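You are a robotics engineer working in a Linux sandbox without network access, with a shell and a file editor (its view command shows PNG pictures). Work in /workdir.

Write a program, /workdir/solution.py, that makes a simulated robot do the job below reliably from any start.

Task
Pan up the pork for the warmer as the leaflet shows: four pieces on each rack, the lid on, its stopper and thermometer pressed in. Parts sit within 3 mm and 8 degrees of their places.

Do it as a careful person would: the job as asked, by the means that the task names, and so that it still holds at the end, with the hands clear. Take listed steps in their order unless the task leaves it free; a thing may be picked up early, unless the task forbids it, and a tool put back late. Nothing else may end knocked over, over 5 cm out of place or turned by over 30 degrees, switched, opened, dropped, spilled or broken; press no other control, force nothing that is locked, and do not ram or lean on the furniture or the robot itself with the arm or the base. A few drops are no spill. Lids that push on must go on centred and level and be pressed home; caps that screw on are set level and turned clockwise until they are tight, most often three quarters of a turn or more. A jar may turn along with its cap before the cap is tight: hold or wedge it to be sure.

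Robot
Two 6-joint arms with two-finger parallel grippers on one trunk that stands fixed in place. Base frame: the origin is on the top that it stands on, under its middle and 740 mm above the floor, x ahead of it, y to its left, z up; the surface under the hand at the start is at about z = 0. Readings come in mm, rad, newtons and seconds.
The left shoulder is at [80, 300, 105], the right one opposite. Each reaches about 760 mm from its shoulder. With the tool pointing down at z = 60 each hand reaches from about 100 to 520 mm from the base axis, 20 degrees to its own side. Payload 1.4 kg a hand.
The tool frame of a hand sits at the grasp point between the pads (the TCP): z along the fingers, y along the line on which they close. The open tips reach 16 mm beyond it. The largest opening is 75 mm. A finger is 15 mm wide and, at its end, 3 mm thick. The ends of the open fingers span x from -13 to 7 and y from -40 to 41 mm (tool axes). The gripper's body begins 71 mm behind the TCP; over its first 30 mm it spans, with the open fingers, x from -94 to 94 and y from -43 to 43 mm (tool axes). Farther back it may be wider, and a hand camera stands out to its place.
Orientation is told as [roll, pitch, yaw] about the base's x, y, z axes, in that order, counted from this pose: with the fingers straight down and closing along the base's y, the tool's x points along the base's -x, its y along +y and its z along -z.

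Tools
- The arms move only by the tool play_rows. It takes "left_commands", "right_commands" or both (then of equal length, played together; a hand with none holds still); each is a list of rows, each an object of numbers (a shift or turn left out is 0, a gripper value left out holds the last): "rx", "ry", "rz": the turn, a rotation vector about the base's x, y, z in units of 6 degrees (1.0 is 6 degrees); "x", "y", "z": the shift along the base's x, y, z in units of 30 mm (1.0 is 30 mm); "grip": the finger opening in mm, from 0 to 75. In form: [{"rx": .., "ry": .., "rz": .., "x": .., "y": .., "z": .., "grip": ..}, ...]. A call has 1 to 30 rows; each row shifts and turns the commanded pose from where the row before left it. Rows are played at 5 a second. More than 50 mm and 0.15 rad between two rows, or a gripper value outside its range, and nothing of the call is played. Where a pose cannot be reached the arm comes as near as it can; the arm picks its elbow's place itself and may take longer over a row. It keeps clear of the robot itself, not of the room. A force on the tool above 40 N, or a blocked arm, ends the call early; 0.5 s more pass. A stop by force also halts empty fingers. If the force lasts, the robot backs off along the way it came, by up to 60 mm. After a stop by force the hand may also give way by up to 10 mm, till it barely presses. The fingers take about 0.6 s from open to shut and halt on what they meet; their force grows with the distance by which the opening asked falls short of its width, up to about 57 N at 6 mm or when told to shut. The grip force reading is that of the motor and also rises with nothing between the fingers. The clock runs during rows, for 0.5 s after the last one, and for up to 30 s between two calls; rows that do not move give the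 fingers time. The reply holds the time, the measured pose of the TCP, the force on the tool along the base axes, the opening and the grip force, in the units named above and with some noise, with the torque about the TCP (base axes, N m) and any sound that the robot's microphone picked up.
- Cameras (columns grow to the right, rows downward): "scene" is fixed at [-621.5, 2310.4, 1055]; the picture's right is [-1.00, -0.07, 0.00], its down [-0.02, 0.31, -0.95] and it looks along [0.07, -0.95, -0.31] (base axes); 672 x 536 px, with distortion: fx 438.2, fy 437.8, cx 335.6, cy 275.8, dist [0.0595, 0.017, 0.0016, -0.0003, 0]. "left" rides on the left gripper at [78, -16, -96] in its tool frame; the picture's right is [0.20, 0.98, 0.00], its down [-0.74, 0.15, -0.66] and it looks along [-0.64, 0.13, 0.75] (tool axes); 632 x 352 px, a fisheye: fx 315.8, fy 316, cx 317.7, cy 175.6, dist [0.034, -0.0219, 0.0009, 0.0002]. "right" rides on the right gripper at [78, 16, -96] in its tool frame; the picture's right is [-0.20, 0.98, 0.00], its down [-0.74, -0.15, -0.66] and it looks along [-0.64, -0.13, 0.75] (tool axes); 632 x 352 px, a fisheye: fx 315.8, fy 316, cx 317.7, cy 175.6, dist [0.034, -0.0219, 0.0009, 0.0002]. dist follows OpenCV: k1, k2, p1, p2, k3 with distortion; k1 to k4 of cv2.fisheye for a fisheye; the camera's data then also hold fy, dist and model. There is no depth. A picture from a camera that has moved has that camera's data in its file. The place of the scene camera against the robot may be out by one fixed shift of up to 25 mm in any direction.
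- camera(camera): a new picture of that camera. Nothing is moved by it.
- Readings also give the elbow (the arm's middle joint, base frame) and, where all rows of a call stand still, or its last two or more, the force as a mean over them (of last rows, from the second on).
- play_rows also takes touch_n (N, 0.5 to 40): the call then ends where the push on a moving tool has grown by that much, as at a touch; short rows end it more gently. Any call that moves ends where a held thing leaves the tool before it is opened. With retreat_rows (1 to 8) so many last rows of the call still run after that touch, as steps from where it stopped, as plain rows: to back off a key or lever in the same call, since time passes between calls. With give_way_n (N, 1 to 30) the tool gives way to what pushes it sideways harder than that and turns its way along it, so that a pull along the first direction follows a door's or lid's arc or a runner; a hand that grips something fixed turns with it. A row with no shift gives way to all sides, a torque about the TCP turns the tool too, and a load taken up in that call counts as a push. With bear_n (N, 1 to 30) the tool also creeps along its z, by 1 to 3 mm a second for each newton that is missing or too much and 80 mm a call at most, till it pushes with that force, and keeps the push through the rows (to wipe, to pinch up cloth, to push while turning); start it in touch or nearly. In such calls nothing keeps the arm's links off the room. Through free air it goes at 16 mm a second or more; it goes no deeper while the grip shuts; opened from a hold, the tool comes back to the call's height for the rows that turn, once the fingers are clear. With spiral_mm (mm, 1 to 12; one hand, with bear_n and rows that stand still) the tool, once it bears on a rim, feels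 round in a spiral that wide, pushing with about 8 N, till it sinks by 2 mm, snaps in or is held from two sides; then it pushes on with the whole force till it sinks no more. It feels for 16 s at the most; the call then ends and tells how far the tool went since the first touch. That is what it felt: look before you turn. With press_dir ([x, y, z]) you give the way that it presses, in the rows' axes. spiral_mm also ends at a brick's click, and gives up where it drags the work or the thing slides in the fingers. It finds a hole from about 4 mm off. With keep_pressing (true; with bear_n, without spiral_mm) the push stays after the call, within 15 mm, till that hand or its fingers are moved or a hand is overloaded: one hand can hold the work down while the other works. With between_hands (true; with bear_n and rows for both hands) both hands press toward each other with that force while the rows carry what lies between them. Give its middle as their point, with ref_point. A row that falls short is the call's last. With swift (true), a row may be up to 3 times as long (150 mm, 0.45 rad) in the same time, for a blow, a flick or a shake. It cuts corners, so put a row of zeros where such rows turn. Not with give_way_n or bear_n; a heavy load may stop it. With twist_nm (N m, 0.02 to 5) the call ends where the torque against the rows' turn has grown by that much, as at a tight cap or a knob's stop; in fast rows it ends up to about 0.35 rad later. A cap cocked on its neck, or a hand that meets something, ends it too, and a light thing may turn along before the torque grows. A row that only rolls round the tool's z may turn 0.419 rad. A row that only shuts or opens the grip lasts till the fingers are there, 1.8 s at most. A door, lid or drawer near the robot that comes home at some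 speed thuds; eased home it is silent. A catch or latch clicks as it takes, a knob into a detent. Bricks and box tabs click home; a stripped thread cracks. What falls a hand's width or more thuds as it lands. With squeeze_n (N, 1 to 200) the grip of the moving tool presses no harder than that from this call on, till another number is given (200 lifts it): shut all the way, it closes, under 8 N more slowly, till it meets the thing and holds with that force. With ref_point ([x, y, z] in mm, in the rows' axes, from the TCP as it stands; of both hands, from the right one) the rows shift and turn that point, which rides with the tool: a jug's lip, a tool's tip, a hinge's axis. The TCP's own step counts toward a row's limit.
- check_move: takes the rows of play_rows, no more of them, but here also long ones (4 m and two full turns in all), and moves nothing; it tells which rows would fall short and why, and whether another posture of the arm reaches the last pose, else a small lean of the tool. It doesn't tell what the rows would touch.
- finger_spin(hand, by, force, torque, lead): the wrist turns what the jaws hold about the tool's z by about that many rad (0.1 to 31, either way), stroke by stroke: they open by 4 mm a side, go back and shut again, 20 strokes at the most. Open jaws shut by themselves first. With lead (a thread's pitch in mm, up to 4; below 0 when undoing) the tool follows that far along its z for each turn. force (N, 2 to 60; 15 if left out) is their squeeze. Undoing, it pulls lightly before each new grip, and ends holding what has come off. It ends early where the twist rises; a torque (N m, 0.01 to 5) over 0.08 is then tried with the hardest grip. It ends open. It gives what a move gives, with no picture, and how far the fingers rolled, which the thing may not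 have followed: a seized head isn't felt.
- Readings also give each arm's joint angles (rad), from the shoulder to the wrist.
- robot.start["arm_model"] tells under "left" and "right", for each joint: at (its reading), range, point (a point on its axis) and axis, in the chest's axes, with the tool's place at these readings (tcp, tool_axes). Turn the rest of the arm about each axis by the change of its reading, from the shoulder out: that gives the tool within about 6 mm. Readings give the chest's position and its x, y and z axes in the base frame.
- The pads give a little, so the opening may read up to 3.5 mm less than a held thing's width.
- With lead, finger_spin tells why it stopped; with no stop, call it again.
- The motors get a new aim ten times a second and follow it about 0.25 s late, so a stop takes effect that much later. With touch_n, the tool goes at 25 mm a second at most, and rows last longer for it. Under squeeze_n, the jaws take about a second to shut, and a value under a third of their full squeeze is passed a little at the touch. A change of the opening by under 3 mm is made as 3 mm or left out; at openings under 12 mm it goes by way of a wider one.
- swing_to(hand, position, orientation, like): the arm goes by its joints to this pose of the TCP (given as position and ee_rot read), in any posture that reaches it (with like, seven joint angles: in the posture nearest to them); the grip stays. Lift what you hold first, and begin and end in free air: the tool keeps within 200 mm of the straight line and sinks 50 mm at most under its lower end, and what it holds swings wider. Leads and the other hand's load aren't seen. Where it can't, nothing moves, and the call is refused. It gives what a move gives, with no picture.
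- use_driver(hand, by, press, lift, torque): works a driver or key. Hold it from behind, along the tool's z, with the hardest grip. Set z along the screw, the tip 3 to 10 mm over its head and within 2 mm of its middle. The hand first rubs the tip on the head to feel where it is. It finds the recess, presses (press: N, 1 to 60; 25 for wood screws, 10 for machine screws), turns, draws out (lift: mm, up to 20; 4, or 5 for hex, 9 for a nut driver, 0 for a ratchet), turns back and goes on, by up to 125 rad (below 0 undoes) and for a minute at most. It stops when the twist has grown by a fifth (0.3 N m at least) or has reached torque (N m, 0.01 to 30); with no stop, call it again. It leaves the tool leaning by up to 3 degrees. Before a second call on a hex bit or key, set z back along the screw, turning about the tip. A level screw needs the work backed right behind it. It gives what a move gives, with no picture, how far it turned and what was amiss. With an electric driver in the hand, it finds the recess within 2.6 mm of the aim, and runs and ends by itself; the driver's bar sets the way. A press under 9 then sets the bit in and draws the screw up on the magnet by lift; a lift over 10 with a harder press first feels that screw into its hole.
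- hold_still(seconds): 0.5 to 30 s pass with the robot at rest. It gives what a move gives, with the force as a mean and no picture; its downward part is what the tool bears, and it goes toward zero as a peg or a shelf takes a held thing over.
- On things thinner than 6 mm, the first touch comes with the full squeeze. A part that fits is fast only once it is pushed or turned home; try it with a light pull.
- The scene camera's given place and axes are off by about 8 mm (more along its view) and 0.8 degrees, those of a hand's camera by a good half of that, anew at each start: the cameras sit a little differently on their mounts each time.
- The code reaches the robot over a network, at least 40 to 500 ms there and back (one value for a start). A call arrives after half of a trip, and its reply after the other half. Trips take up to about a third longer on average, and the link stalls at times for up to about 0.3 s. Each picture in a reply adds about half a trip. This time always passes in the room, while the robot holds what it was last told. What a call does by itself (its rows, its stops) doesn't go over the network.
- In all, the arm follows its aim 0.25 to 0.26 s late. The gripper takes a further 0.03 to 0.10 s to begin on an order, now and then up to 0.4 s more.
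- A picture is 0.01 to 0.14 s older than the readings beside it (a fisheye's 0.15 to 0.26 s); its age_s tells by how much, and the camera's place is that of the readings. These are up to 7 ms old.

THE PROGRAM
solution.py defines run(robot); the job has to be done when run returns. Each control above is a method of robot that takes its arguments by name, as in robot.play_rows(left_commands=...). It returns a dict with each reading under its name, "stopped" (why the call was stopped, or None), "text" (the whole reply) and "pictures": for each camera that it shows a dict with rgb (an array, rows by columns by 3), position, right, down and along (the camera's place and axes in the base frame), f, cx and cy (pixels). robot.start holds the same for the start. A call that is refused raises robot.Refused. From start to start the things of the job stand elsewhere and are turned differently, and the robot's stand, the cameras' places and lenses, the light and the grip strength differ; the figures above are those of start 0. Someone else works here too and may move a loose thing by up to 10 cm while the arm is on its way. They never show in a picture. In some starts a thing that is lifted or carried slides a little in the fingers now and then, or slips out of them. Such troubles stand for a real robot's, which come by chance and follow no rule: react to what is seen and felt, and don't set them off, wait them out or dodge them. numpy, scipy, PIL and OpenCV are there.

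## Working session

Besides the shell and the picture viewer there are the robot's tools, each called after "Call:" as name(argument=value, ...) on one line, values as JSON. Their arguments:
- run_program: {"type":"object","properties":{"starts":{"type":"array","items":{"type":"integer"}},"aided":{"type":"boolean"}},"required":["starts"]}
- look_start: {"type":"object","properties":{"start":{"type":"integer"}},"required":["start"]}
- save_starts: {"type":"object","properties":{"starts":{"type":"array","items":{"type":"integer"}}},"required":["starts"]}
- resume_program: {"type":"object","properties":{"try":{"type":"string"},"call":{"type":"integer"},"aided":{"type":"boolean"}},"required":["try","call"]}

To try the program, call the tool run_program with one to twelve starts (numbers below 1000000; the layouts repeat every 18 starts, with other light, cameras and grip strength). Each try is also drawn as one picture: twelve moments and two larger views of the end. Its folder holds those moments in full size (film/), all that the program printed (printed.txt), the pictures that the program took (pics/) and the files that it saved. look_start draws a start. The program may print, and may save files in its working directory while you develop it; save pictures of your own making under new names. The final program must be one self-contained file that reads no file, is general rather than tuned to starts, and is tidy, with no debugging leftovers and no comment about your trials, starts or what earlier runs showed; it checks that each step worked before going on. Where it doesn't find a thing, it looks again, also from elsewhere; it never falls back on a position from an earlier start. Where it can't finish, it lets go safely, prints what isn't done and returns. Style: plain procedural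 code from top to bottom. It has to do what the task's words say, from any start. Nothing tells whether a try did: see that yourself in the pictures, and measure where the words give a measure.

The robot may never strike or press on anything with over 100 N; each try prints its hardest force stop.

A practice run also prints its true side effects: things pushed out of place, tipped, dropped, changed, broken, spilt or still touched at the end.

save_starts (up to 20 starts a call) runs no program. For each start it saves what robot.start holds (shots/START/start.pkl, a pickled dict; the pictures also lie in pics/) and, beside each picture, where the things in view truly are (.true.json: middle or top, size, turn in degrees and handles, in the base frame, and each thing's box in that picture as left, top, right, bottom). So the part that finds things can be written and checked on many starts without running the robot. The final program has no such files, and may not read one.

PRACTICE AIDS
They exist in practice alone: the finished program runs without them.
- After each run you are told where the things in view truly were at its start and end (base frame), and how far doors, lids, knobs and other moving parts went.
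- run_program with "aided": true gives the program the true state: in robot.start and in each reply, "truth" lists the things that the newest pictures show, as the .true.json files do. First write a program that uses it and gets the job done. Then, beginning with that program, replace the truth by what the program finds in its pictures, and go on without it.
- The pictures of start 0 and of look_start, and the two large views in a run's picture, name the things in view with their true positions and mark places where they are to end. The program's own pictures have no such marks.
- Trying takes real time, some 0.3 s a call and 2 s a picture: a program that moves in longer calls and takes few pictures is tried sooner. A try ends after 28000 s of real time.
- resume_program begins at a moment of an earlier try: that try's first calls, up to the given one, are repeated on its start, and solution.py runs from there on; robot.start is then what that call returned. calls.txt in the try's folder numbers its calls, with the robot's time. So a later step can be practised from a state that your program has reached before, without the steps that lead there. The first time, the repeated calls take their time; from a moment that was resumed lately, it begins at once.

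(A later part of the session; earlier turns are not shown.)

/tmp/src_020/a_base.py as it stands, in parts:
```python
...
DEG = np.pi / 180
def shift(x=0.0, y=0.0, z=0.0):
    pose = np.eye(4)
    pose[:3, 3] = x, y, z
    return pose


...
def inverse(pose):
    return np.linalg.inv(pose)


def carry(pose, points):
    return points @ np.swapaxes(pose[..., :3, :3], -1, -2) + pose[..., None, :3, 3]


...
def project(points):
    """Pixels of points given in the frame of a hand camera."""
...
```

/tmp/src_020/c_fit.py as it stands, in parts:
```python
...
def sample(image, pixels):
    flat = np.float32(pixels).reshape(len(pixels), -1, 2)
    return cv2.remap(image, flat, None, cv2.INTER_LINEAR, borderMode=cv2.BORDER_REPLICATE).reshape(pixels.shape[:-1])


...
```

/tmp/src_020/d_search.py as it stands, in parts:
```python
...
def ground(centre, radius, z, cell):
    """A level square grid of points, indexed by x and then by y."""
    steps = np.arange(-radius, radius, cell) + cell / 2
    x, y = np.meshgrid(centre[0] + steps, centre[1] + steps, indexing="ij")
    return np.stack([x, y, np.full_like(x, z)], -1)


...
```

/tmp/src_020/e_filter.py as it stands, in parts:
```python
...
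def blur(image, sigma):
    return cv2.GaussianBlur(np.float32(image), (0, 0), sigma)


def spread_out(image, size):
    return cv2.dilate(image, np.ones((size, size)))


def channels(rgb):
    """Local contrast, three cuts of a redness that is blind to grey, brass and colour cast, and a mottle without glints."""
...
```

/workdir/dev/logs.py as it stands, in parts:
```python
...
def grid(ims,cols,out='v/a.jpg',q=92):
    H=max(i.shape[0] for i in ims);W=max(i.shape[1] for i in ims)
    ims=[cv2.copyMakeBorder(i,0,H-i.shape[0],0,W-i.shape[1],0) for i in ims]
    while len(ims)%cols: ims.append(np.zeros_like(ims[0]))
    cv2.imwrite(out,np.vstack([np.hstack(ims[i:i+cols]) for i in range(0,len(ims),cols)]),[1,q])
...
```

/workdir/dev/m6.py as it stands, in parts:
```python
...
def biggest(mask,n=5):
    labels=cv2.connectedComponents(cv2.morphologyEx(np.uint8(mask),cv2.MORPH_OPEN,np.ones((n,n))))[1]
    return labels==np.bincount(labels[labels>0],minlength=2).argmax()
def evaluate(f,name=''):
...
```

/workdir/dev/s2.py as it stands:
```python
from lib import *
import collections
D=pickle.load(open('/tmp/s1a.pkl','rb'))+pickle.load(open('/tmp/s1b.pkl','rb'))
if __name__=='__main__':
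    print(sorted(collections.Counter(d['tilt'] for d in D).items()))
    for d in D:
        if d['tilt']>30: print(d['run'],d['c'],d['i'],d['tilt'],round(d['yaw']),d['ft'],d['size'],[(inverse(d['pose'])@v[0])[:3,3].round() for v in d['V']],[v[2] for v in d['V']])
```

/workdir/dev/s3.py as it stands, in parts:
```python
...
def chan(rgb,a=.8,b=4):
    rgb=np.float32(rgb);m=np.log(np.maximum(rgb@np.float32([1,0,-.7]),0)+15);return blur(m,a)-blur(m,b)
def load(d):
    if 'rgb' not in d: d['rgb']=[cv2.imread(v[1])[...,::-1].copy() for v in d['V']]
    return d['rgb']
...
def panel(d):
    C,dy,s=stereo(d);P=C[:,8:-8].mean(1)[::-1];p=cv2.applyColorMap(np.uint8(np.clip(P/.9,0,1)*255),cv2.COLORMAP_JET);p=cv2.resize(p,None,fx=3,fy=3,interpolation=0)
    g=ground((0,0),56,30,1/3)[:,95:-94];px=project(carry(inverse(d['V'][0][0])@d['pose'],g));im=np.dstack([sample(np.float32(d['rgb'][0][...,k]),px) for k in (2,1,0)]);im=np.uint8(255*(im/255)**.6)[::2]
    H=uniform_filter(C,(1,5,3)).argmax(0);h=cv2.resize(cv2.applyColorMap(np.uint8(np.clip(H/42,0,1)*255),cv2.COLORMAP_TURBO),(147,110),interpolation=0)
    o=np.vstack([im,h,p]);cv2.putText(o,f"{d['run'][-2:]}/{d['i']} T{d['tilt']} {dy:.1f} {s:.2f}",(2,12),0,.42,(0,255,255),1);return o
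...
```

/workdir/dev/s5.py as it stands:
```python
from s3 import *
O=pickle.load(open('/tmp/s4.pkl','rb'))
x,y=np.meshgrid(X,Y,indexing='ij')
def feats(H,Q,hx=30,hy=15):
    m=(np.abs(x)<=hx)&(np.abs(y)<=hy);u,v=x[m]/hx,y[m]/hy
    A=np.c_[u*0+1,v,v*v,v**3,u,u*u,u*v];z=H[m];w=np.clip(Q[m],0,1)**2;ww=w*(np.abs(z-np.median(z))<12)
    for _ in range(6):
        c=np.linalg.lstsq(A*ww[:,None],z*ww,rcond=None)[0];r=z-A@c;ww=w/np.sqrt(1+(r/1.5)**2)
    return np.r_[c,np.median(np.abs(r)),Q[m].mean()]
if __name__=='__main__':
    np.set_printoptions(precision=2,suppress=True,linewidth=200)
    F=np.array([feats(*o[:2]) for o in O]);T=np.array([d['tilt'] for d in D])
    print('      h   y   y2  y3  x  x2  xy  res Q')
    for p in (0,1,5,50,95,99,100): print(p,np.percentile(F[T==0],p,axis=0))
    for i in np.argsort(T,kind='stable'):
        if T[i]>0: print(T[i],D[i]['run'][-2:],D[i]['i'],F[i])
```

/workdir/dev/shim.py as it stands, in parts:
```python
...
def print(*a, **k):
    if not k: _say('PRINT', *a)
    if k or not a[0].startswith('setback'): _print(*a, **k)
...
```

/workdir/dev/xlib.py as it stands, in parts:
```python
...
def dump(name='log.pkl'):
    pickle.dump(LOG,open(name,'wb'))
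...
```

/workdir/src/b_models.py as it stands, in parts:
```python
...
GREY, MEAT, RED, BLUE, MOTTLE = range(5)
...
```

```bash
cd /workdir/dev; export OMP_NUM_THREADS=1; cat > s6.py <<'E'
from s5 import *
np.set_printoptions(precision=2,suppress=True,linewidth=200)
F=np.array([feats(*o[:2]) for o in O]);T=np.array([d['tilt'] for d in D])
I=[i for i in range(len(D)) if T[i]==0 and (F[i,0]<36 or F[i,0]>41.4 or F[i,2]<-5.6 or F[i,2]>-2.2 or F[i,8]<.77)]
for i in I: print(i,D[i]['run'],D[i]['c'],D[i]['i'],D[i]['placed'],F[i],round(O[i][2],1),D[i]['pose'][:3,3].round(),D[i]['ft'],round(D[i]['yaw']),round(np.arccos(D[i]['pose'][2,2])/DEG),[v[2][0] for v in D[i]['V']])
grid([panel(D[i]) for i in I[:26]],13)
E
python3 s6.py
```

```text
17 021_start54 [416, 418] 13 True [39.89 -2.23 -1.99  2.3   1.29 -2.27  2.24  0.66  0.91] 0.1 [260. 320.  13.] [13.0, 53.0] 0 0 ['l', 'l']
21 021_start54 [545, 547] 11 False [35.9   0.55 -4.14  0.56  0.12 -2.78 -1.26  0.63  0.86] 0.6 [ 516. -150.    0.] [0.0, 40.0] -180 0 ['r', 'r']
22 021_start54 [576, 578] 11 False [39.35  0.96 -4.04 -0.22 -0.32 -3.59 -0.71  0.82  0.76] -0.2 [272.  11.  17.] [18.0, 58.0] 180 0 ['r', 'r']
53 021_start55 [367, 369] 7 False [35.35  1.44 -3.3  -0.87  0.2  -1.14 -0.27  0.47  0.77] -0.1 [636.  -2.   0.] [0.0, 40.0] -182 0 ['l', 'l']
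60 021_start55 [566, 569] 7 False [ 25.83 -11.77  -7.47   9.37  -8.06  12.49   0.77   8.71   0.37] 11.3 [636.  -2.   0.] [0.0, 40.0] -180 0 ['r', 'l']
82 021_start56 [300, 302] 11 True [39.28  1.57 -2.03 -1.15 -0.51 -2.    0.9   0.76  0.91] -0.2 [220. 340.  13.] [13.0, 53.0] -180 0 ['l', 'l']
110 021_start57 [483, 485] 9 False [35.77 -0.33 -3.89 -0.93 -0.49 -2.7  -0.85  0.57  0.91] -0.9 [ 542. -221.    0.] [0.0, 40.0] 1 0 ['r', 'r']
115 021_start57 [550, 552] 8 False [39.22 -0.12 -5.65  0.39 -0.09 -0.88  0.    0.36  0.86] 0.7 [282.  -7.  18.] [18.0, 58.0] -180 0 ['r', 'r']
161 021_start59 [324, 326] 13 False [39.62 -1.44 -2.18  0.63  0.7  -2.07  0.76  0.7   0.9 ] -0.1 [ 260. -290.    0.] [0.0, 40.0] -2 0 ['r', 'r']
165 021_start59 [361, 363] 13 False [39.25 -1.05 -2.2   0.24  0.49 -1.93  0.8   0.71  0.89] 0.0 [ 259. -287.    0.] [0.0, 40.0] -1 0 ['r', 'r']
231 021_start61 [407, 409] 10 False [41.41  0.62 -2.71 -0.18 -1.05 -2.32  1.24  0.44  0.85] -0.9 [ 234. -288.    0.] [0.0, 40.0] 1 0 ['r', 'r']
240 021_start61 [598, 600] 11 False [35.58  2.01 -3.57 -2.39 -0.52 -2.58  1.2   0.51  0.91] -1.3 [177.  64.   0.] [0.0, 40.0] -181 0 ['l', 'l']
268 021_start62 [316, 320] 7 False [37.69 -0.09 -5.93 -2.97 -0.1  -0.87 -0.32  0.47  0.87] 1.6 [607.   6.   0.] [0.0, 40.0] 0 0 ['r', 'l']
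271 021_start62 [399, 401] 14 False [38.23  1.13 -1.99 -0.54 -0.67 -2.4   1.3   0.79  0.89] 0.6 [292. -28.  18.] [18.0, 58.0] 179 0 ['r', 'r']
300 021_start63 [362, 364] 10 False [35.96  0.35 -3.71 -0.4  -1.51 -2.17 -0.37  0.48  0.94] -0.7 [ 559. -405.    0.] [0.0, 40.0] -2 0 ['r', 'r']
302 021_start63 [405, 407] 8 False [40.63  0.17 -5.76 -2.15  0.01 -0.7  -0.04  0.51  0.85] 0.1 [374. -69.   0.] [0.0, 40.0] 1 0 ['r', 'r']
326 021_start64 [144, 146] 7 False [41.46  0.03 -5.17 -0.84  0.2  -1.57 -1.33  0.47  0.86] -0.6 [ 377. -269.   18.] [18.0, 58.0] -181 0 ['r', 'r']
331 021_start64 [226, 228] 10 False [32.94 -1.3  -3.9   0.32 -2.41 -3.62 -1.66  0.69  0.86] -1.0 [ 416. -385.    6.] [0.0, 40.0] -4 10 ['r', 'r']
345 021_start64 [480, 482] 10 False [30.76 -1.57 -4.62 -2.28 -5.95 -3.45 -2.64  0.82  0.74] 0.2 [ 414. -382.    9.] [0.0, 40.0] -4 12 ['r', 'r']
346 021_start64 [493, 495] 10 False [32.05 -0.81 -3.21 -2.34 -6.14 -3.32 -2.42  0.88  0.79] 0.8 [ 416. -382.    9.] [0.0, 40.0] -4 12 ['r', 'r']
347 021_start64 [508, 510] 10 False [ 30.92 -13.36  -6.32   2.95  -5.99  -5.47  -4.7    1.04   0.88] 0.3 [ 400. -375.   10.] [0.0, 40.0] -3 16 ['r', 'r']
374 021_start65 [202, 204] 12 False [42.5   0.5  -3.31  0.03 -0.19 -2.82  0.91  0.47  0.91] 0.1 [395.  64.   0.] [0.0, 40.0] 0 0 ['r', 'r']
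387 021_start65 [507, 509] 8 False [41.92  0.27 -4.19  1.45  0.11 -2.81 -1.54  0.61  0.76] -1.0 [324.  63.   0.] [0.0, 40.0] 179 0 ['r', 'r']
```

View /workdir/v/a.jpg

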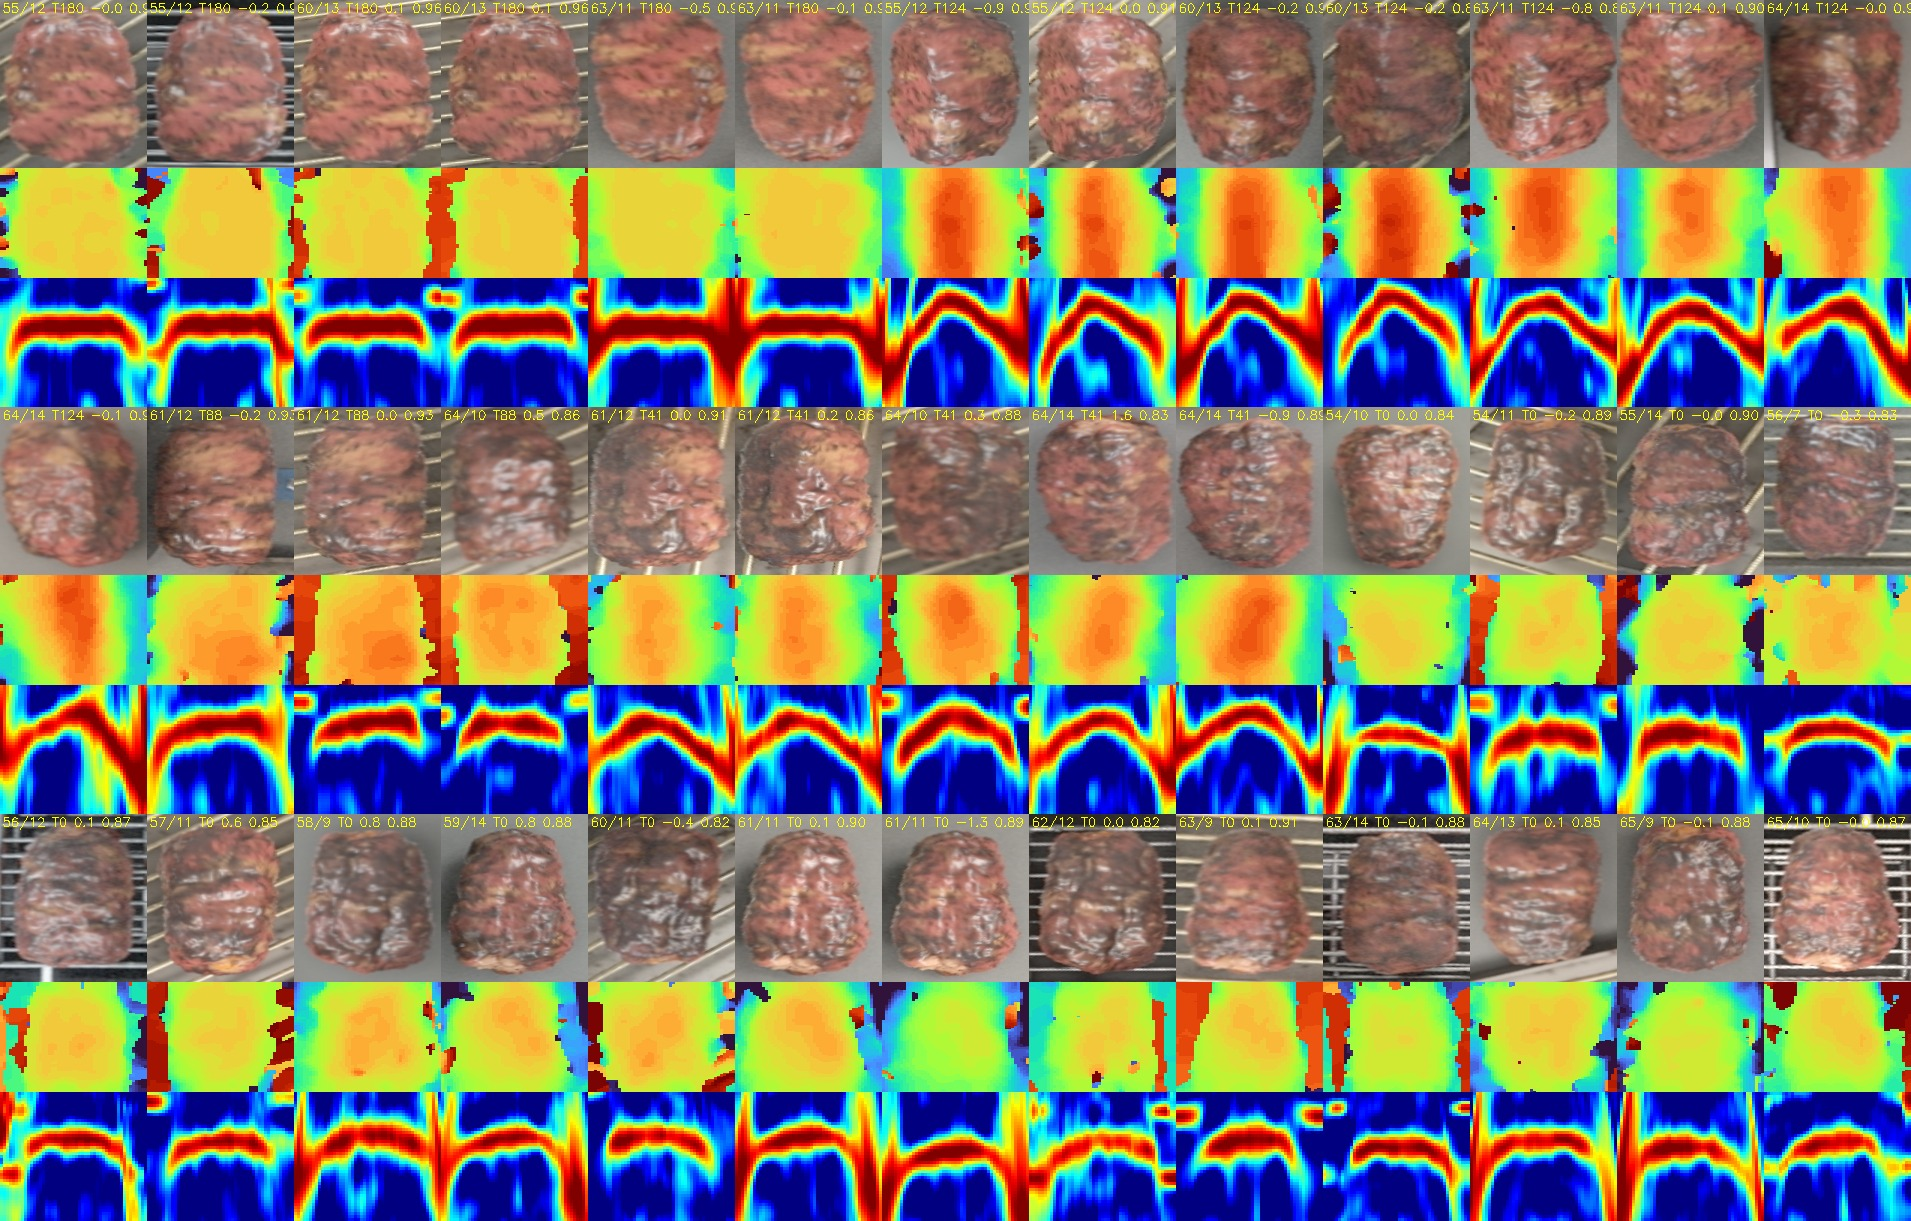

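```bash
cd /workdir/dev; export OMP_NUM_THREADS=1; cat > s7.py <<'E'
from s3 import *
import time
np.set_printoptions(precision=2,suppress=True,linewidth=200)
SWEEP=np.stack(np.meshgrid(np.arange(-30.,31),np.arange(-15.,16),np.arange(22.,54),indexing='ij'),-1)
def top(ims,cams,pose,win=(7,15)):
    def seen(k,side): return sample(ims[k],project(carry(inverse(cams[k])@pose@shift(y=side),SWEEP.reshape(len(SWEEP),-1,3)))).reshape(SWEEP.shape[:3])
    def mean(v): return cv2.blur(v,win)
    first=seen(0,0)
    M=max((mean(first*b)/np.sqrt(mean(first**2)*mean(b**2)+1e-7) for b in (seen(1,s) for s in (-2,-1,0,1,2))),key=lambda m:m.max(2).mean())
    w=np.exp(40*M);H=(w*SWEEP[...,2]).sum(2)/w.sum(2);Q=M.max(2).ravel();z=H.ravel()
    u,v=(SWEEP[:,:,0,:2]/(30,15)).reshape(-1,2).T
    A=np.c_[u*0+1,v,v*v,v**3,u,u*u,u*v];c=np.r_[np.median(z),np.zeros(6)]
    for s in (6,3,1.5,1.5):
        ww=Q**2/np.hypot(1,(z-A@c)/s);c=np.linalg.lstsq(A*ww[:,None],z*ww,rcond=None)[0]
    return np.r_[c,np.median(np.abs(z-A@c)),Q.mean()]
T=np.array([d['tilt'] for d in D])
for a,b in ((1.5,10),(.8,4),(1.,6)):
    F=[];t=time.time()
    for d in D:
        F.append(top([chan(r,a,b) for r in load(d)],[v[0] for v in d['V']],d['pose']));d.pop('rgb')
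    F=np.array(F);print(a,b,time.time()-t);pickle.dump(F,open(f'/tmp/s7_{a}.pkl','wb'))
    for p in (0,1,5,50,95,99,100): print(p,np.percentile(F[T==0],p,axis=0))
    for t in (41,88,124,180): print(t,np.abs(F[T==t]).min(0),np.abs(F[T==t]).max(0))
E
python3 s7.py
```

```text
1.5 10 19.21040105819702
0 [29.93 -9.78 -4.91 -3.84 -6.18 -3.42 -2.63  0.26  0.79]
1 [33.59 -2.9  -4.69 -3.22 -2.18 -2.86 -2.31  0.32  0.86]
5 [36.79 -2.26 -4.38 -2.24 -1.38 -2.39 -1.74  0.37  0.89]
50 [38.71 -0.01 -3.16 -0.01  0.01 -1.32  0.06  0.52  0.94]
95 [40.67  1.95 -1.88  2.12  1.38 -0.14  1.78  0.78  0.97]
99 [41.19  2.95 -1.44  3.79  1.68  0.19  2.71  0.93  0.97]
100 [42.32  3.88 -0.9   5.55  1.98  0.57  3.55  1.42  0.98]
41 [40.91  0.35  6.51  0.46  0.02  0.1   1.15  0.46  0.9 ] [45.57  3.94  8.46  3.83  0.48  2.43  3.2   0.7   0.96]
88 [41.17  1.17  1.2   0.12  1.22  0.15  0.13  0.53  0.92] [42.46  2.28  2.38  0.57  2.28  0.53  0.32  0.56  0.97]
124 [42.88  0.06  8.34  0.8   0.1   0.32  0.06  0.48  0.9 ] [47.63  3.42 10.87  3.76  2.07  2.04  3.17  0.83  0.95]
180 [37.66  0.09  0.01  0.05  0.01  0.05  0.01  0.19  0.94] [38.99  0.51  0.53  1.37  0.56  1.51  0.97  0.34  0.98]
0.8 4 16.89383554458618
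0 [ 30.34 -10.7   -4.95  -3.27  -5.81  -3.93  -2.69   0.21   0.66]
1 [34.05 -2.9  -4.69 -2.78 -2.   -2.78 -1.94  0.24  0.76]
5 [36.79 -2.06 -4.35 -1.99 -1.36 -2.36 -1.5   0.3   0.8 ]
50 [38.78  0.07 -3.25 -0.02 -0.01 -1.58  0.2   0.45  0.87]
95 [40.68  1.67 -2.17  1.7   1.31 -0.36  1.55  0.7   0.92]
99 [40.97  2.52 -1.54  2.77  1.57 -0.14  2.14  0.85  0.93]
100 [42.27  3.21 -1.37  5.97  1.78  0.13  3.34  0.92  0.94]
41 [41.04  0.16  6.25  1.08  0.05  0.12  0.64  0.38  0.83] [45.57  4.17  8.36  3.33  0.67  2.39  3.69  0.71  0.89]
88 [41.24  0.5   1.54  0.31  1.27  0.25  0.07  0.35  0.86] [42.31  2.47  2.54  0.75  2.02  0.78  0.57  0.41  0.95]
124 [42.88  0.31  8.88  1.08  0.38  0.33  0.03  0.44  0.84] [48.03  4.47 11.85  5.42  1.82  1.47  3.    0.68  0.9 ]
180 [37.81  0.01  0.04  0.07  0.03  0.    0.01  0.12  0.91] [39.37  0.46  0.77  0.95  0.24  0.55  0.32  0.37  0.97]
1.0 6 16.30691647529602
0 [ 30.21 -10.27  -4.8   -3.56  -5.99  -3.56  -2.67   0.22   0.74]
1 [34.03 -2.85 -4.65 -3.17 -2.1  -2.88 -2.08  0.28  0.81]
5 [36.78 -2.07 -4.27 -2.01 -1.28 -2.36 -1.49  0.31  0.85]
50 [38.75  0.08 -3.2  -0.   -0.04 -1.46  0.13  0.46  0.9 ]
95 [40.64  1.65 -2.12  1.71  1.29 -0.34  1.66  0.73  0.94]
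99 [41.08  2.83 -1.6   3.    1.54 -0.12  2.62  0.88  0.95]
100 [42.28  3.58 -1.52  5.74  1.7   0.1   3.15  0.99  0.96]
41 [40.99  0.15  6.13  0.96  0.1   0.18  0.8   0.41  0.88] [45.61  4.1   8.58  3.68  0.57  2.41  3.59  0.74  0.93]
88 [41.31  0.43  1.37  0.23  1.26  0.14  0.11  0.39  0.89] [42.3   2.48  2.45  0.88  2.09  0.7   0.6   0.44  0.96]
124 [42.91  0.26  8.74  0.97  0.19  0.36  0.14  0.48  0.86] [47.93  4.11 11.57  4.9   1.75  1.77  3.15  0.72  0.93]
180 [37.74  0.02  0.08  0.    0.02  0.04  0.06  0.13  0.93] [39.23  0.55  0.61  1.07  0.35  0.79  0.51  0.35  0.97]
```

```bash
cd /workdir/dev; export OMP_NUM_THREADS=1; cat > s7.py <<'E'
from s3 import *
import time
np.set_printoptions(precision=2,suppress=True,linewidth=200)
SWEEP=np.stack(np.meshgrid(np.arange(-36.,37),np.arange(-19.,20),np.arange(20.,54),indexing='ij'),-1)
def top(ims,cams,pose,win=(5,13),k=60,hy=16):
    def seen(k,side): return sample(ims[k],project(carry(inverse(cams[k])@pose@shift(y=side),SWEEP.reshape(len(SWEEP),-1,3)))).reshape(SWEEP.shape[:3])
    def mean(v): return cv2.blur(v,win)
    first=seen(0,0)
    M=max((cv2.blur(mean(first*b)/np.sqrt(mean(first**2)*mean(b**2)+1e-7),(3,5)) for b in (seen(1,s) for s in (-2,-1,0,1,2))),key=lambda m:m.max(2).mean())
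    m=(np.abs(SWEEP[:,:,0,:2])<=(30,hy)).all(-1);M=M[m]
    w=np.exp(k*M);z=(w@SWEEP[0,0,:,2])/w.sum(1);Q=M.max(1)
    u,v=(SWEEP[m][:,0,:2]/(30,15)).T
    A=np.c_[u*0+1,v,v*v,v**3,u,u*u,u*v];c=np.r_[np.median(z),np.zeros(6)]
    for s in (6,3,1.5,1.5):
        ww=Q**2/np.hypot(1,(z-A@c)/s);c=np.linalg.lstsq(A*ww[:,None],z*ww,rcond=None)[0]
    return np.r_[c,np.median(np.abs(z-A@c)),Q.mean()]
def bend(d,k):
    g=ground((0,0),64,18,.5)[:,68:-68];meat=sample(channels(d['rgb'][k])[MEAT],project(carry(inverse(d['V'][k][0])@d['pose'],g)))>.5
    labels=cv2.connectedComponents(cv2.morphologyEx(np.uint8(meat),cv2.MORPH_OPEN,np.ones((5,5))))[1]
    s=g[labels==np.bincount(labels[labels>0],minlength=2).argmax()][:,:2];x,y=(s-s.mean(0)).T
    return (y-x*(x@y)/(x@x))@x**2/(x@x),np.ptp(y)
T=np.array([d['tilt'] for d in D])
for a,b,hy in ((.8,4,16),(.8,4,18),(1.5,10,16)):
    F=[];t=time.time()
    for d in D:
        F.append(np.r_[top([chan(r,a,b) for r in load(d)],[v[0] for v in d['V']],d['pose'],hy=hy),np.mean([bend(d,0),bend(d,1)],0)]);d.pop('rgb')
    F=np.array(F);print(a,b,hy,time.time()-t);pickle.dump(F,open(f'/tmp/s7_{a}_{hy}.pkl','wb'))
    for p in (0,1,5,50,95,99,100): print(p,np.percentile(F[T==0],p,axis=0))
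    for t in (41,88,124,180):
        if t==180 or a>1: print(t,np.abs(F[T==t]).min(0),np.abs(F[T==t]).max(0))
        else: print(t);print(F[T==t])
E
python3 s7.py
```

```text
0.8 4 16 44.374141216278076
0 [ 30.62 -10.92  -6.82  -3.92  -5.97  -4.31  -2.44   0.27   0.62  -0.72  41.  ]
1 [34.29 -2.89 -6.12 -2.83 -2.14 -3.43 -1.78  0.31  0.75 -0.64 41.88]
5 [37.02 -2.17 -5.71 -2.04 -1.46 -3.01 -1.32  0.35  0.79 -0.46 42.5 ]
50 [39.1   0.08 -3.96 -0.06 -0.04 -2.25  0.09  0.52  0.85  0.01 45.25]
95 [41.04  1.63 -2.91  1.77  1.3  -0.74  1.6   0.8   0.9   0.48 49.5 ]
99 [41.45  2.75 -2.42  2.76  1.59 -0.52  2.33  0.96  0.91  0.67 52.25]
100 [42.67  3.88 -2.05  4.3   1.78 -0.35  2.83  1.37  0.93  0.86 56.75]
41
[[41.25 -4.49 -7.57  2.07  0.43 -0.77  0.74  0.38  0.9  -0.12 48.75]
 [42.33 -4.37 -7.85  2.13  0.75 -0.64  0.84  0.43  0.84 -0.13 48.5 ]
 [43.9   0.04 -7.53  1.18 -0.47 -1.97  1.54  0.68  0.88 -0.23 49.25]
 [43.49  1.72 -8.74 -3.01 -0.06 -2.34 -3.07  0.48  0.8   0.78 48.25]
 [45.73  0.55 -9.11 -3.13 -0.33 -2.7  -3.62  0.44  0.88  0.78 48.25]]
88
[[41.75  1.38 -2.3  -0.39  2.01 -0.57 -0.    0.43  0.92  0.99 44.25]
 [42.51  2.53 -2.46 -1.12  1.73 -1.08  0.14  0.41  0.92  0.86 44.  ]
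 [42.67 -1.57 -3.01  0.73 -1.3  -1.11  0.83  0.48  0.83 -1.43 43.5 ]]
124
[[ 46.58  -3.33 -11.62   4.22   0.53  -1.68   0.73   0.52   0.89  -0.58  47.  ]
 [ 45.23  -4.11 -11.34   5.04   1.    -1.3    1.     0.52   0.9   -0.58  47.5 ]
 [ 46.12  -2.19 -11.78   4.17   0.51  -1.25   0.69   0.52   0.85  -0.55  47.75]
 [ 45.96  -2.88 -11.76   4.63   0.87  -1.18   0.49   0.58   0.86  -0.59  48.  ]
 [ 46.74  -2.61 -11.58   3.98   0.92  -1.46  -0.08   0.43   0.9   -0.53  47.75]
 [ 48.21  -2.26 -12.76   4.67   1.21  -1.52   0.23   0.44   0.85  -0.56  48.  ]
 [ 46.36  -2.05 -11.08   2.33  -1.23  -1.43  -0.42   0.53   0.86  -0.16  52.25]
 [ 44.21  -0.54 -10.59   2.4   -0.82  -1.32  -0.69   0.54   0.88  -0.12  53.25]
 [ 44.32   3.13 -10.4   -4.52  -1.53  -0.67   2.11   0.42   0.9    0.64  46.5 ]
 [ 45.12   2.34 -11.08  -4.24  -1.69  -1.22   3.14   0.48   0.9    0.88  49.75]
 [ 43.03   4.26  -9.73  -5.12  -1.54  -1.13   3.68   0.46   0.91   1.1   49.  ]]
180 [38.02  0.    0.73  0.03  0.06  0.02  0.01  0.19  0.9   0.01 47.5 ] [39.54  0.47  1.22  1.19  0.22  0.73  0.43  0.43  0.96  0.19 51.  ]
0.8 4 18 43.14135956764221
0 [ 30.58 -10.16  -7.32  -3.43  -5.91  -4.26  -2.05   0.34   0.61  -0.72  41.  ]
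1 [34.38 -2.83 -6.7  -2.5  -2.16 -3.38 -1.56  0.36  0.75 -0.64 41.88]
5 [37.13 -2.04 -6.38 -1.72 -1.42 -3.   -1.21  0.43  0.78 -0.46 42.5 ]
50 [39.12  0.09 -4.3   0.01 -0.02 -2.29  0.16  0.6   0.84  0.01 45.25]
95 [41.13  1.53 -3.1   1.84  1.35 -0.83  1.76  0.85  0.89  0.48 49.5 ]
99 [41.59  2.11 -2.56  3.32  1.59 -0.66  2.32  1.01  0.9   0.67 52.25]
100 [42.88  3.04 -1.28  3.67  1.8  -0.43  2.69  1.57  0.91  0.86 56.75]
41
[[41.12 -4.28 -6.98  1.67  0.44 -0.8   0.8   0.39  0.9  -0.12 48.75]
 [42.14 -4.14 -7.15  1.65  0.76 -0.6   0.98  0.48  0.84 -0.13 48.5 ]
 [43.85  0.3  -7.27  0.71 -0.52 -1.99  1.25  0.72  0.88 -0.23 49.25]
 [43.48  1.4  -8.41 -1.97 -0.11 -2.62 -2.23  0.61  0.8   0.78 48.25]
 [45.61  0.31 -8.5  -2.42 -0.32 -2.69 -3.22  0.49  0.88  0.78 48.25]]
88
[[41.81  1.34 -2.51 -0.35  2.01 -0.62  0.11  0.44  0.91  0.99 44.25]
 [42.59  2.66 -2.86 -1.46  1.73 -1.09  0.25  0.48  0.89  0.86 44.  ]
 [42.61 -2.2  -2.41  2.24 -1.36 -1.21  0.97  0.6   0.82 -1.43 43.5 ]]
124
[[ 46.43  -2.85 -10.7    3.1    0.46  -1.84   1.     0.66   0.9   -0.58  47.  ]
 [ 45.11  -3.49 -10.64   3.75   1.02  -1.44   0.96   0.66   0.9   -0.58  47.5 ]
 [ 45.97  -1.83 -10.81   3.19   0.66  -1.51   0.53   0.62   0.85  -0.55  47.75]
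 [ 45.8   -2.34 -10.79   3.38   0.93  -1.45   0.47   0.71   0.86  -0.59  48.  ]
 [ 46.68  -2.4  -10.89   3.45   0.93  -1.69  -0.07   0.55   0.9   -0.53  47.75]
 [ 48.12  -2.07 -11.9    3.95   1.24  -1.7    0.3    0.57   0.84  -0.56  48.  ]
 [ 46.17  -2.31 -10.4    2.72  -1.26  -1.31  -0.27   0.6    0.86  -0.16  52.25]
 [ 44.11  -0.31 -10.43   2.    -0.78  -1.12  -0.63   0.56   0.88  -0.12  53.25]
 [ 44.2    2.8   -9.75  -3.84  -1.52  -0.73   2.17   0.48   0.91   0.64  46.5 ]
 [ 44.96   1.88 -10.18  -3.22  -1.74  -1.36   3.28   0.6    0.9    0.88  49.75]
 [ 42.85   3.75  -8.94  -3.98  -1.48  -1.15   3.62   0.52   0.91   1.1   49.  ]]
180 [38.17  0.03  1.08  0.17  0.05  0.01  0.02  0.24  0.89  0.01 47.5 ] [39.66  0.48  1.54  1.19  0.25  0.91  0.51  0.47  0.95  0.19 51.  ]
1.5 10 16 42.969937562942505
0 [ 30.14 -10.49  -6.96  -4.23  -6.46  -4.74  -2.56   0.34   0.79  -0.72  41.  ]
1 [34.23 -2.8  -6.76 -3.75 -2.25 -3.52 -2.15  0.38  0.85 -0.64 41.88]
5 [37.03 -2.12 -5.99 -2.65 -1.42 -3.01 -1.62  0.43  0.87 -0.46 42.5 ]
50 [39.09 -0.05 -4.07  0.03  0.   -2.06  0.12  0.61  0.92  0.01 45.25]
95 [40.95  2.02 -2.85  2.31  1.36 -0.6   1.87  0.89  0.96  0.48 49.5 ]
99 [41.53  3.08 -2.51  3.82  1.63 -0.25  2.53  1.02  0.96  0.67 52.25]
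100 [42.69  3.98 -0.99  5.48  1.98  0.08  2.95  1.5   0.97  0.86 56.75]
41 [41.36  0.11  7.77  1.02  0.05  0.65  0.87  0.51  0.89  0.12 48.25] [45.81  4.35  9.18  2.79  0.54  2.58  3.29  0.72  0.96  0.78 49.25]
88 [41.49  1.22  2.07  0.25  1.63  0.62  0.13  0.6   0.9   0.86 43.5 ] [42.7   2.43  3.17  1.34  2.2   1.35  0.24  0.66  0.96  1.43 44.25]
124 [42.98  0.6   9.19  2.14  0.39  0.63  0.09  0.49  0.92  0.12 46.5 ] [47.9   3.68 11.91  4.34  1.81  1.94  3.59  0.78  0.96  1.1  53.25]
180 [37.94  0.06  0.45  0.09  0.03  0.05  0.09  0.28  0.92  0.01 47.5 ] [39.28  0.72  1.16  1.61  0.42  0.86  0.54  0.5   0.98  0.19 51.  ]
```

```bash
cd /workdir/dev; export OMP_NUM_THREADS=1; sed -n 1,14p m3.py; cat > m8.py <<'E'
from m6 import *
g=ground((0,0),64,18,.5)[:,68:-68]
for d in D:
    rgb=cv2.imread(d['file'])[...,::-1].copy();px=project(carry(d['rel'],g));smooth=blur(rgb,.7)
    red=np.log(smooth+12)@np.float32([1,-1.6,.6])-d['cast']
    d['r1']=sample(blur(red,1),px)
    for k in (.2,.3): d[k]=sample(blur(rgb,1)@np.float32([np.exp(-d['cast'])+k,-1.6,.6]),px)
core=(np.abs(g[...,:2])<(35,12)).all(-1)
evaluate(lambda d:d['m'],'old')
for k in (.2,.3):
  for fl in (.35,.42):
    for th in (.33,.36,.42,.5):
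        evaluate(lambda d:biggest((d['meat']>th)&(d[k]>fl*np.median(d[k][core]))),f'k{k} fl{fl} meat{th}')
    evaluate(lambda d:biggest((d['r1']>.08)&(d[k]>fl*np.median(d[k][core]))),f'k{k} fl{fl} red.08 ')
E
python3 m8.py
```

```text
from lib import *
D=pickle.load(open('/tmp/m2a.pkl','rb'))+pickle.load(open('/tmp/m2b.pkl','rb'))
G=ground((0,0),64,18,.5)[:,68:-68]
def spots_of(d):
    meat=d['meat']>.5;labels=cv2.connectedComponents(cv2.morphologyEx(np.uint8(meat),cv2.MORPH_OPEN,np.ones((5,5))))[1]
    return labels==np.bincount(labels[labels>0],minlength=2).argmax()
P={}
for d in D:
    m=spots_of(d);s=G[m][:,:2];d['m']=m;d['lo'],d['hi']=s.min(0),s.max(0)
    P.setdefault((d['run'][-2:],d['i']),{}).setdefault(d['last'],[]).append(d)
if __name__=='__main__':
    ims=[]
    for k,v in P.items():
        rows=[]
old | l len 104.3±0.56 mid 0.66 max 2.2 n>1.5 1 w 45.9±1.21 my 0.73 | t len 105.5±1.82 mid 1.12 max 4.2 n>1.5 12 w 47.6±3.01 my 1.27
k0.2 fl0.35 meat0.33 | l len 102.8±1.40 mid 0.88 max 3.8 n>1.5 2 w 45.7±1.11 my 0.58 | t len 104.4±1.31 mid 0.75 max 2.0 n>1.5 3 w 47.0±1.95 my 1.00
k0.2 fl0.35 meat0.36 | l len 102.8±1.40 mid 0.88 max 3.8 n>1.5 2 w 45.3±1.05 my 0.57 | t len 104.3±1.18 mid 0.71 max 2.0 n>1.5 3 w 46.5±1.86 my 0.99
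k0.2 fl0.35 meat0.42 | l len 102.8±1.40 mid 0.88 max 3.8 n>1.5 2 w 45.1±1.01 my 0.56 | t len 104.0±1.19 mid 0.81 max 3.5 n>1.5 6 w 46.1±1.78 my 0.97
k0.2 fl0.35 meat0.5 | l len 102.8±1.38 mid 0.88 max 3.8 n>1.5 2 w 44.9±1.03 my 0.56 | t len 103.9±1.21 mid 0.83 max 3.8 n>1.5 5 w 45.7±1.75 my 0.95
k0.2 fl0.35 red.08  | l len 102.8±1.40 mid 0.88 max 3.8 n>1.5 2 w 45.1±1.06 my 0.55 | t len 104.3±1.21 mid 0.73 max 2.0 n>1.5 3 w 46.4±1.93 my 1.00
k0.2 fl0.42 meat0.33 | l len 101.9±2.16 mid 1.19 max 4.5 n>1.5 8 w 45.2±1.25 my 0.59 | t len 103.6±1.89 mid 0.99 max 3.8 n>1.5 6 w 46.3±1.62 my 0.90
k0.2 fl0.42 meat0.36 | l len 101.9±2.16 mid 1.19 max 4.5 n>1.5 8 w 44.9±1.16 my 0.60 | t len 103.5±1.80 mid 1.01 max 3.8 n>1.5 7 w 45.9±1.56 my 0.88
k0.2 fl0.42 meat0.42 | l len 101.9±2.16 mid 1.19 max 4.5 n>1.5 8 w 44.7±1.06 my 0.59 | t len 103.3±1.84 mid 1.06 max 3.5 n>1.5 9 w 45.5±1.53 my 0.87
k0.2 fl0.42 meat0.5 | l len 101.9±2.16 mid 1.20 max 4.5 n>1.5 8 w 44.6±1.07 my 0.59 | t len 103.2±1.85 mid 1.10 max 3.8 n>1.5 9 w 45.2±1.52 my 0.89
k0.2 fl0.42 red.08  | l len 101.9±2.16 mid 1.19 max 4.5 n>1.5 8 w 44.8±1.09 my 0.58 | t len 103.5±1.79 mid 0.97 max 3.8 n>1.5 6 w 45.8±1.61 my 0.88
k0.3 fl0.35 meat0.33 | l len 102.9±1.06 mid 0.80 max 3.8 n>1.5 1 w 45.8±1.10 my 0.57 | t len 104.5±1.34 mid 0.75 max 2.0 n>1.5 3 w 47.2±1.97 my 1.00
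k0.3 fl0.35 meat0.36 | l len 102.9±1.06 mid 0.80 max 3.8 n>1.5 1 w 45.4±1.04 my 0.57 | t len 104.3±1.22 mid 0.71 max 2.0 n>1.5 3 w 46.6±1.88 my 0.98
k0.3 fl0.35 meat0.42 | l len 102.9±1.06 mid 0.80 max 3.8 n>1.5 1 w 45.1±1.01 my 0.56 | t len 104.1±1.20 mid 0.82 max 3.5 n>1.5 7 w 46.1±1.78 my 0.97
k0.3 fl0.35 meat0.5 | l len 102.8±1.03 mid 0.79 max 3.8 n>1.5 1 w 44.9±1.03 my 0.55 | t len 103.9±1.21 mid 0.83 max 3.8 n>1.5 5 w 45.7±1.75 my 0.94
k0.3 fl0.35 red.08  | l len 102.9±1.06 mid 0.80 max 3.8 n>1.5 1 w 45.2±1.06 my 0.55 | t len 104.3±1.21 mid 0.75 max 2.0 n>1.5 4 w 46.5±1.94 my 0.99
k0.3 fl0.42 meat0.33 | l len 101.8±2.19 mid 1.22 max 4.8 n>1.5 8 w 45.4±1.20 my 0.59 | t len 103.8±1.64 mid 0.93 max 3.8 n>1.5 5 w 46.5±1.68 my 0.93
k0.3 fl0.42 meat0.36 | l len 101.8±2.19 mid 1.22 max 4.8 n>1.5 8 w 45.1±1.12 my 0.58 | t len 103.7±1.57 mid 0.90 max 3.5 n>1.5 5 w 46.0±1.58 my 0.88
k0.3 fl0.42 meat0.42 | l len 101.8±2.19 mid 1.22 max 4.8 n>1.5 8 w 44.8±1.04 my 0.58 | t len 103.4±1.64 mid 1.01 max 3.5 n>1.5 8 w 45.6±1.54 my 0.86
k0.3 fl0.42 meat0.5 | l len 101.8±2.19 mid 1.22 max 4.8 n>1.5 8 w 44.6±1.06 my 0.59 | t len 103.3±1.66 mid 1.05 max 3.8 n>1.5 9 w 45.2±1.51 my 0.90
k0.3 fl0.42 red.08  | l len 101.8±2.19 mid 1.22 max 4.8 n>1.5 8 w 44.8±1.08 my 0.56 | t len 103.6±1.57 mid 0.91 max 3.5 n>1.5 5 w 45.9±1.61 my 0.87
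```

```bash
cd /workdir/dev; export OMP_NUM_THREADS=1; python3 - <<'E'
s=open('m8.py').read();s=s[:s.index("for k in (.2,.3):\n  for fl")].replace("for k in (.2,.3): d[k]","for k in (.2,.3,.6): d[k]")
s+='''
for k in (.2,.3,.6):
  for fl in (.25,.3):
    for th in (.36,):
        evaluate(lambda d:biggest((d['meat']>th)&(d[k]>fl*np.median(d[k][core]))),f'k{k} fl{fl} meat{th}')
for k in (.2,.6):
  for sz,fl in ((17,.3),(17,.4),(29,.3),(29,.4)):
        evaluate(lambda d:biggest((d['meat']>.36)&(d[k]>fl*blur(spread_out(np.minimum(d[k],np.median(d[k][core]))*(d['meat']>.5),sz),3))),f'k{k} local{sz} {fl}')
'''
open('m9.py','w').write(s)
E
python3 m9.py
```

```text
old | l len 104.3±0.56 mid 0.66 max 2.2 n>1.5 1 w 45.9±1.21 my 0.73 | t len 105.5±1.82 mid 1.12 max 4.2 n>1.5 12 w 47.6±3.01 my 1.27
k0.2 fl0.25 meat0.36 | l len 104.0±0.60 mid 0.61 max 1.5 n>1.5 0 w 45.9±1.02 my 0.57 | t len 105.4±1.58 mid 0.84 max 3.5 n>1.5 4 w 47.5±2.32 my 1.15
k0.2 fl0.3 meat0.36 | l len 103.5±0.64 mid 0.65 max 1.5 n>1.5 0 w 45.6±1.05 my 0.58 | t len 104.8±1.35 mid 0.74 max 2.2 n>1.5 2 w 46.9±2.05 my 1.02
k0.3 fl0.25 meat0.36 | l len 104.0±0.60 mid 0.62 max 1.5 n>1.5 0 w 46.0±1.04 my 0.59 | t len 105.3±1.44 mid 0.76 max 2.0 n>1.5 3 w 47.6±2.28 my 1.13
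k0.3 fl0.3 meat0.36 | l len 103.5±0.65 mid 0.66 max 1.5 n>1.5 0 w 45.7±1.03 my 0.55 | t len 104.8±1.34 mid 0.74 max 2.0 n>1.5 3 w 47.0±2.05 my 1.02
k0.6 fl0.25 meat0.36 | l len 104.1±0.65 mid 0.62 max 1.5 n>1.5 0 w 46.1±1.06 my 0.61 | t len 105.5±1.47 mid 0.84 max 3.2 n>1.5 4 w 47.8±2.38 my 1.13
k0.6 fl0.3 meat0.36 | l len 103.5±0.70 mid 0.67 max 1.8 n>1.5 1 w 45.8±1.00 my 0.54 | t len 104.9±1.33 mid 0.74 max 1.8 n>1.5 4 w 47.2±2.07 my 1.02
k0.2 local17 0.3 | l len 104.0±0.63 mid 0.62 max 1.5 n>1.5 0 w 45.7±1.02 my 0.56 | t len 105.0±1.36 mid 0.74 max 2.0 n>1.5 2 w 47.2±2.26 my 1.09
k0.2 local17 0.4 | l len 103.1±0.81 mid 0.64 max 1.8 n>1.5 1 w 45.2±1.03 my 0.57 | t len 104.1±1.12 mid 0.71 max 2.2 n>1.5 2 w 46.3±1.79 my 0.92
k0.2 local29 0.3 | l len 103.6±0.61 mid 0.64 max 1.5 n>1.5 0 w 45.7±1.03 my 0.56 | t len 104.8±1.35 mid 0.72 max 2.2 n>1.5 2 w 47.0±2.09 my 1.01
k0.2 local29 0.4 | l len 102.5±1.53 mid 0.90 max 3.5 n>1.5 4 w 45.1±1.10 my 0.57 | t len 103.9±1.37 mid 0.76 max 2.8 n>1.5 3 w 46.1±1.64 my 0.88
k0.6 local17 0.3 | l len 104.3±0.70 mid 0.66 max 1.8 n>1.5 1 w 46.0±1.03 my 0.58 | t len 105.1±1.32 mid 0.76 max 1.8 n>1.5 4 w 47.6±2.26 my 1.07
k0.6 local17 0.4 | l len 103.2±0.65 mid 0.66 max 1.8 n>1.5 1 w 45.5±1.03 my 0.57 | t len 104.2±1.15 mid 0.73 max 2.0 n>1.5 2 w 46.6±1.86 my 0.90
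k0.6 local29 0.3 | l len 103.7±0.62 mid 0.64 max 1.5 n>1.5 0 w 45.9±1.00 my 0.55 | t len 105.0±1.32 mid 0.74 max 1.8 n>1.5 3 w 47.2±2.10 my 1.02
k0.6 local29 0.4 | l len 102.7±0.66 mid 0.70 max 1.8 n>1.5 1 w 45.4±1.03 my 0.56 | t len 104.1±1.15 mid 0.72 max 2.2 n>1.5 2 w 46.4±1.70 my 0.87
```

```bash
cd /workdir/dev; export OMP_NUM_THREADS=1; python3 - <<'E'
s=open('m8.py').read();s=s[:s.index("for k in (.2,.3):\n  for fl")]
s+='''
def big(mask,K):
    labels=cv2.connectedComponents(cv2.morphologyEx(np.uint8(mask),cv2.MORPH_OPEN,K))[1]
    return labels==np.bincount(labels[labels>0],minlength=2).argmax()
for sh in ((5,5),(15,5),(25,5),(35,5),(25,9),(25,13)):
    evaluate(lambda d:big((d['meat']>.36)&(d[.3]>.3*np.median(d[.3][core])),np.ones(sh)),f'{sh}')
for sh in ((9,21),(15,31),(21,41),(31,51)):
    evaluate(lambda d:big((d['meat']>.36)&(d[.3]>.3*np.median(d[.3][core])),cv2.getStructuringElement(cv2.MORPH_ELLIPSE,sh)),f'ell {sh}')
'''
open('m9.py','w').write(s)
E
python3 m9.py
```

```text
old | l len 104.3±0.56 mid 0.66 max 2.2 n>1.5 1 w 45.9±1.21 my 0.73 | t len 105.5±1.82 mid 1.12 max 4.2 n>1.5 12 w 47.6±3.01 my 1.27
(5, 5) | l len 103.5±0.65 mid 0.66 max 1.5 n>1.5 0 w 45.7±1.03 my 0.55 | t len 104.8±1.34 mid 0.74 max 2.0 n>1.5 3 w 47.0±2.05 my 1.02
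(15, 5) | l len 103.4±0.91 mid 0.74 max 2.8 n>1.5 1 w 44.8±1.09 my 0.53 | t len 104.8±1.31 mid 0.74 max 2.0 n>1.5 3 w 45.6±1.53 my 0.90
(25, 5) | l len 103.3±1.01 mid 0.77 max 2.8 n>1.5 2 w 44.2±1.07 my 0.56 | t len 104.8±1.33 mid 0.74 max 2.0 n>1.5 3 w 44.8±1.36 my 0.85
(35, 5) | l len 103.3±1.07 mid 0.75 max 2.8 n>1.5 2 w 43.7±1.10 my 0.58 | t len 104.8±1.36 mid 0.74 max 2.0 n>1.5 3 w 44.3±1.35 my 0.82
(25, 9) | l len 102.7±1.36 mid 0.87 max 3.8 n>1.5 3 w 44.2±1.07 my 0.56 | t len 104.1±1.19 mid 0.76 max 2.2 n>1.5 4 w 44.8±1.36 my 0.85
(25, 13) | l len 102.0±1.43 mid 0.95 max 3.8 n>1.5 4 w 44.2±1.09 my 0.56 | t len 103.3±1.32 mid 0.84 max 2.2 n>1.5 4 w 44.8±1.36 my 0.85
ell (9, 21) | l len 103.6±1.23 mid 0.83 max 3.2 n>1.5 2 w 45.2±1.10 my 0.55 | t len 105.0±1.20 mid 0.72 max 1.8 n>1.5 3 w 46.0±1.44 my 0.85
ell (15, 31) | l len 103.4±1.55 mid 0.93 max 3.8 n>1.5 4 w 44.9±1.10 my 0.56 | t len 104.7±1.29 mid 0.83 max 2.0 n>1.5 6 w 45.7±1.38 my 0.84
ell (21, 41) | l len 103.3±1.78 mid 0.97 max 3.8 n>1.5 4 w 44.7±1.10 my 0.56 | t len 104.1±2.04 mid 1.12 max 5.0 n>1.5 12 w 45.4±1.38 my 0.84
ell (31, 51) | l len 100.3±6.75 mid 3.19 max 16.8 n>1.5 22 w 44.3±1.99 my 1.05 | t len 101.7±6.33 mid 2.83 max 18.8 n>1.5 27 w 45.0±1.77 my 1.05
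```

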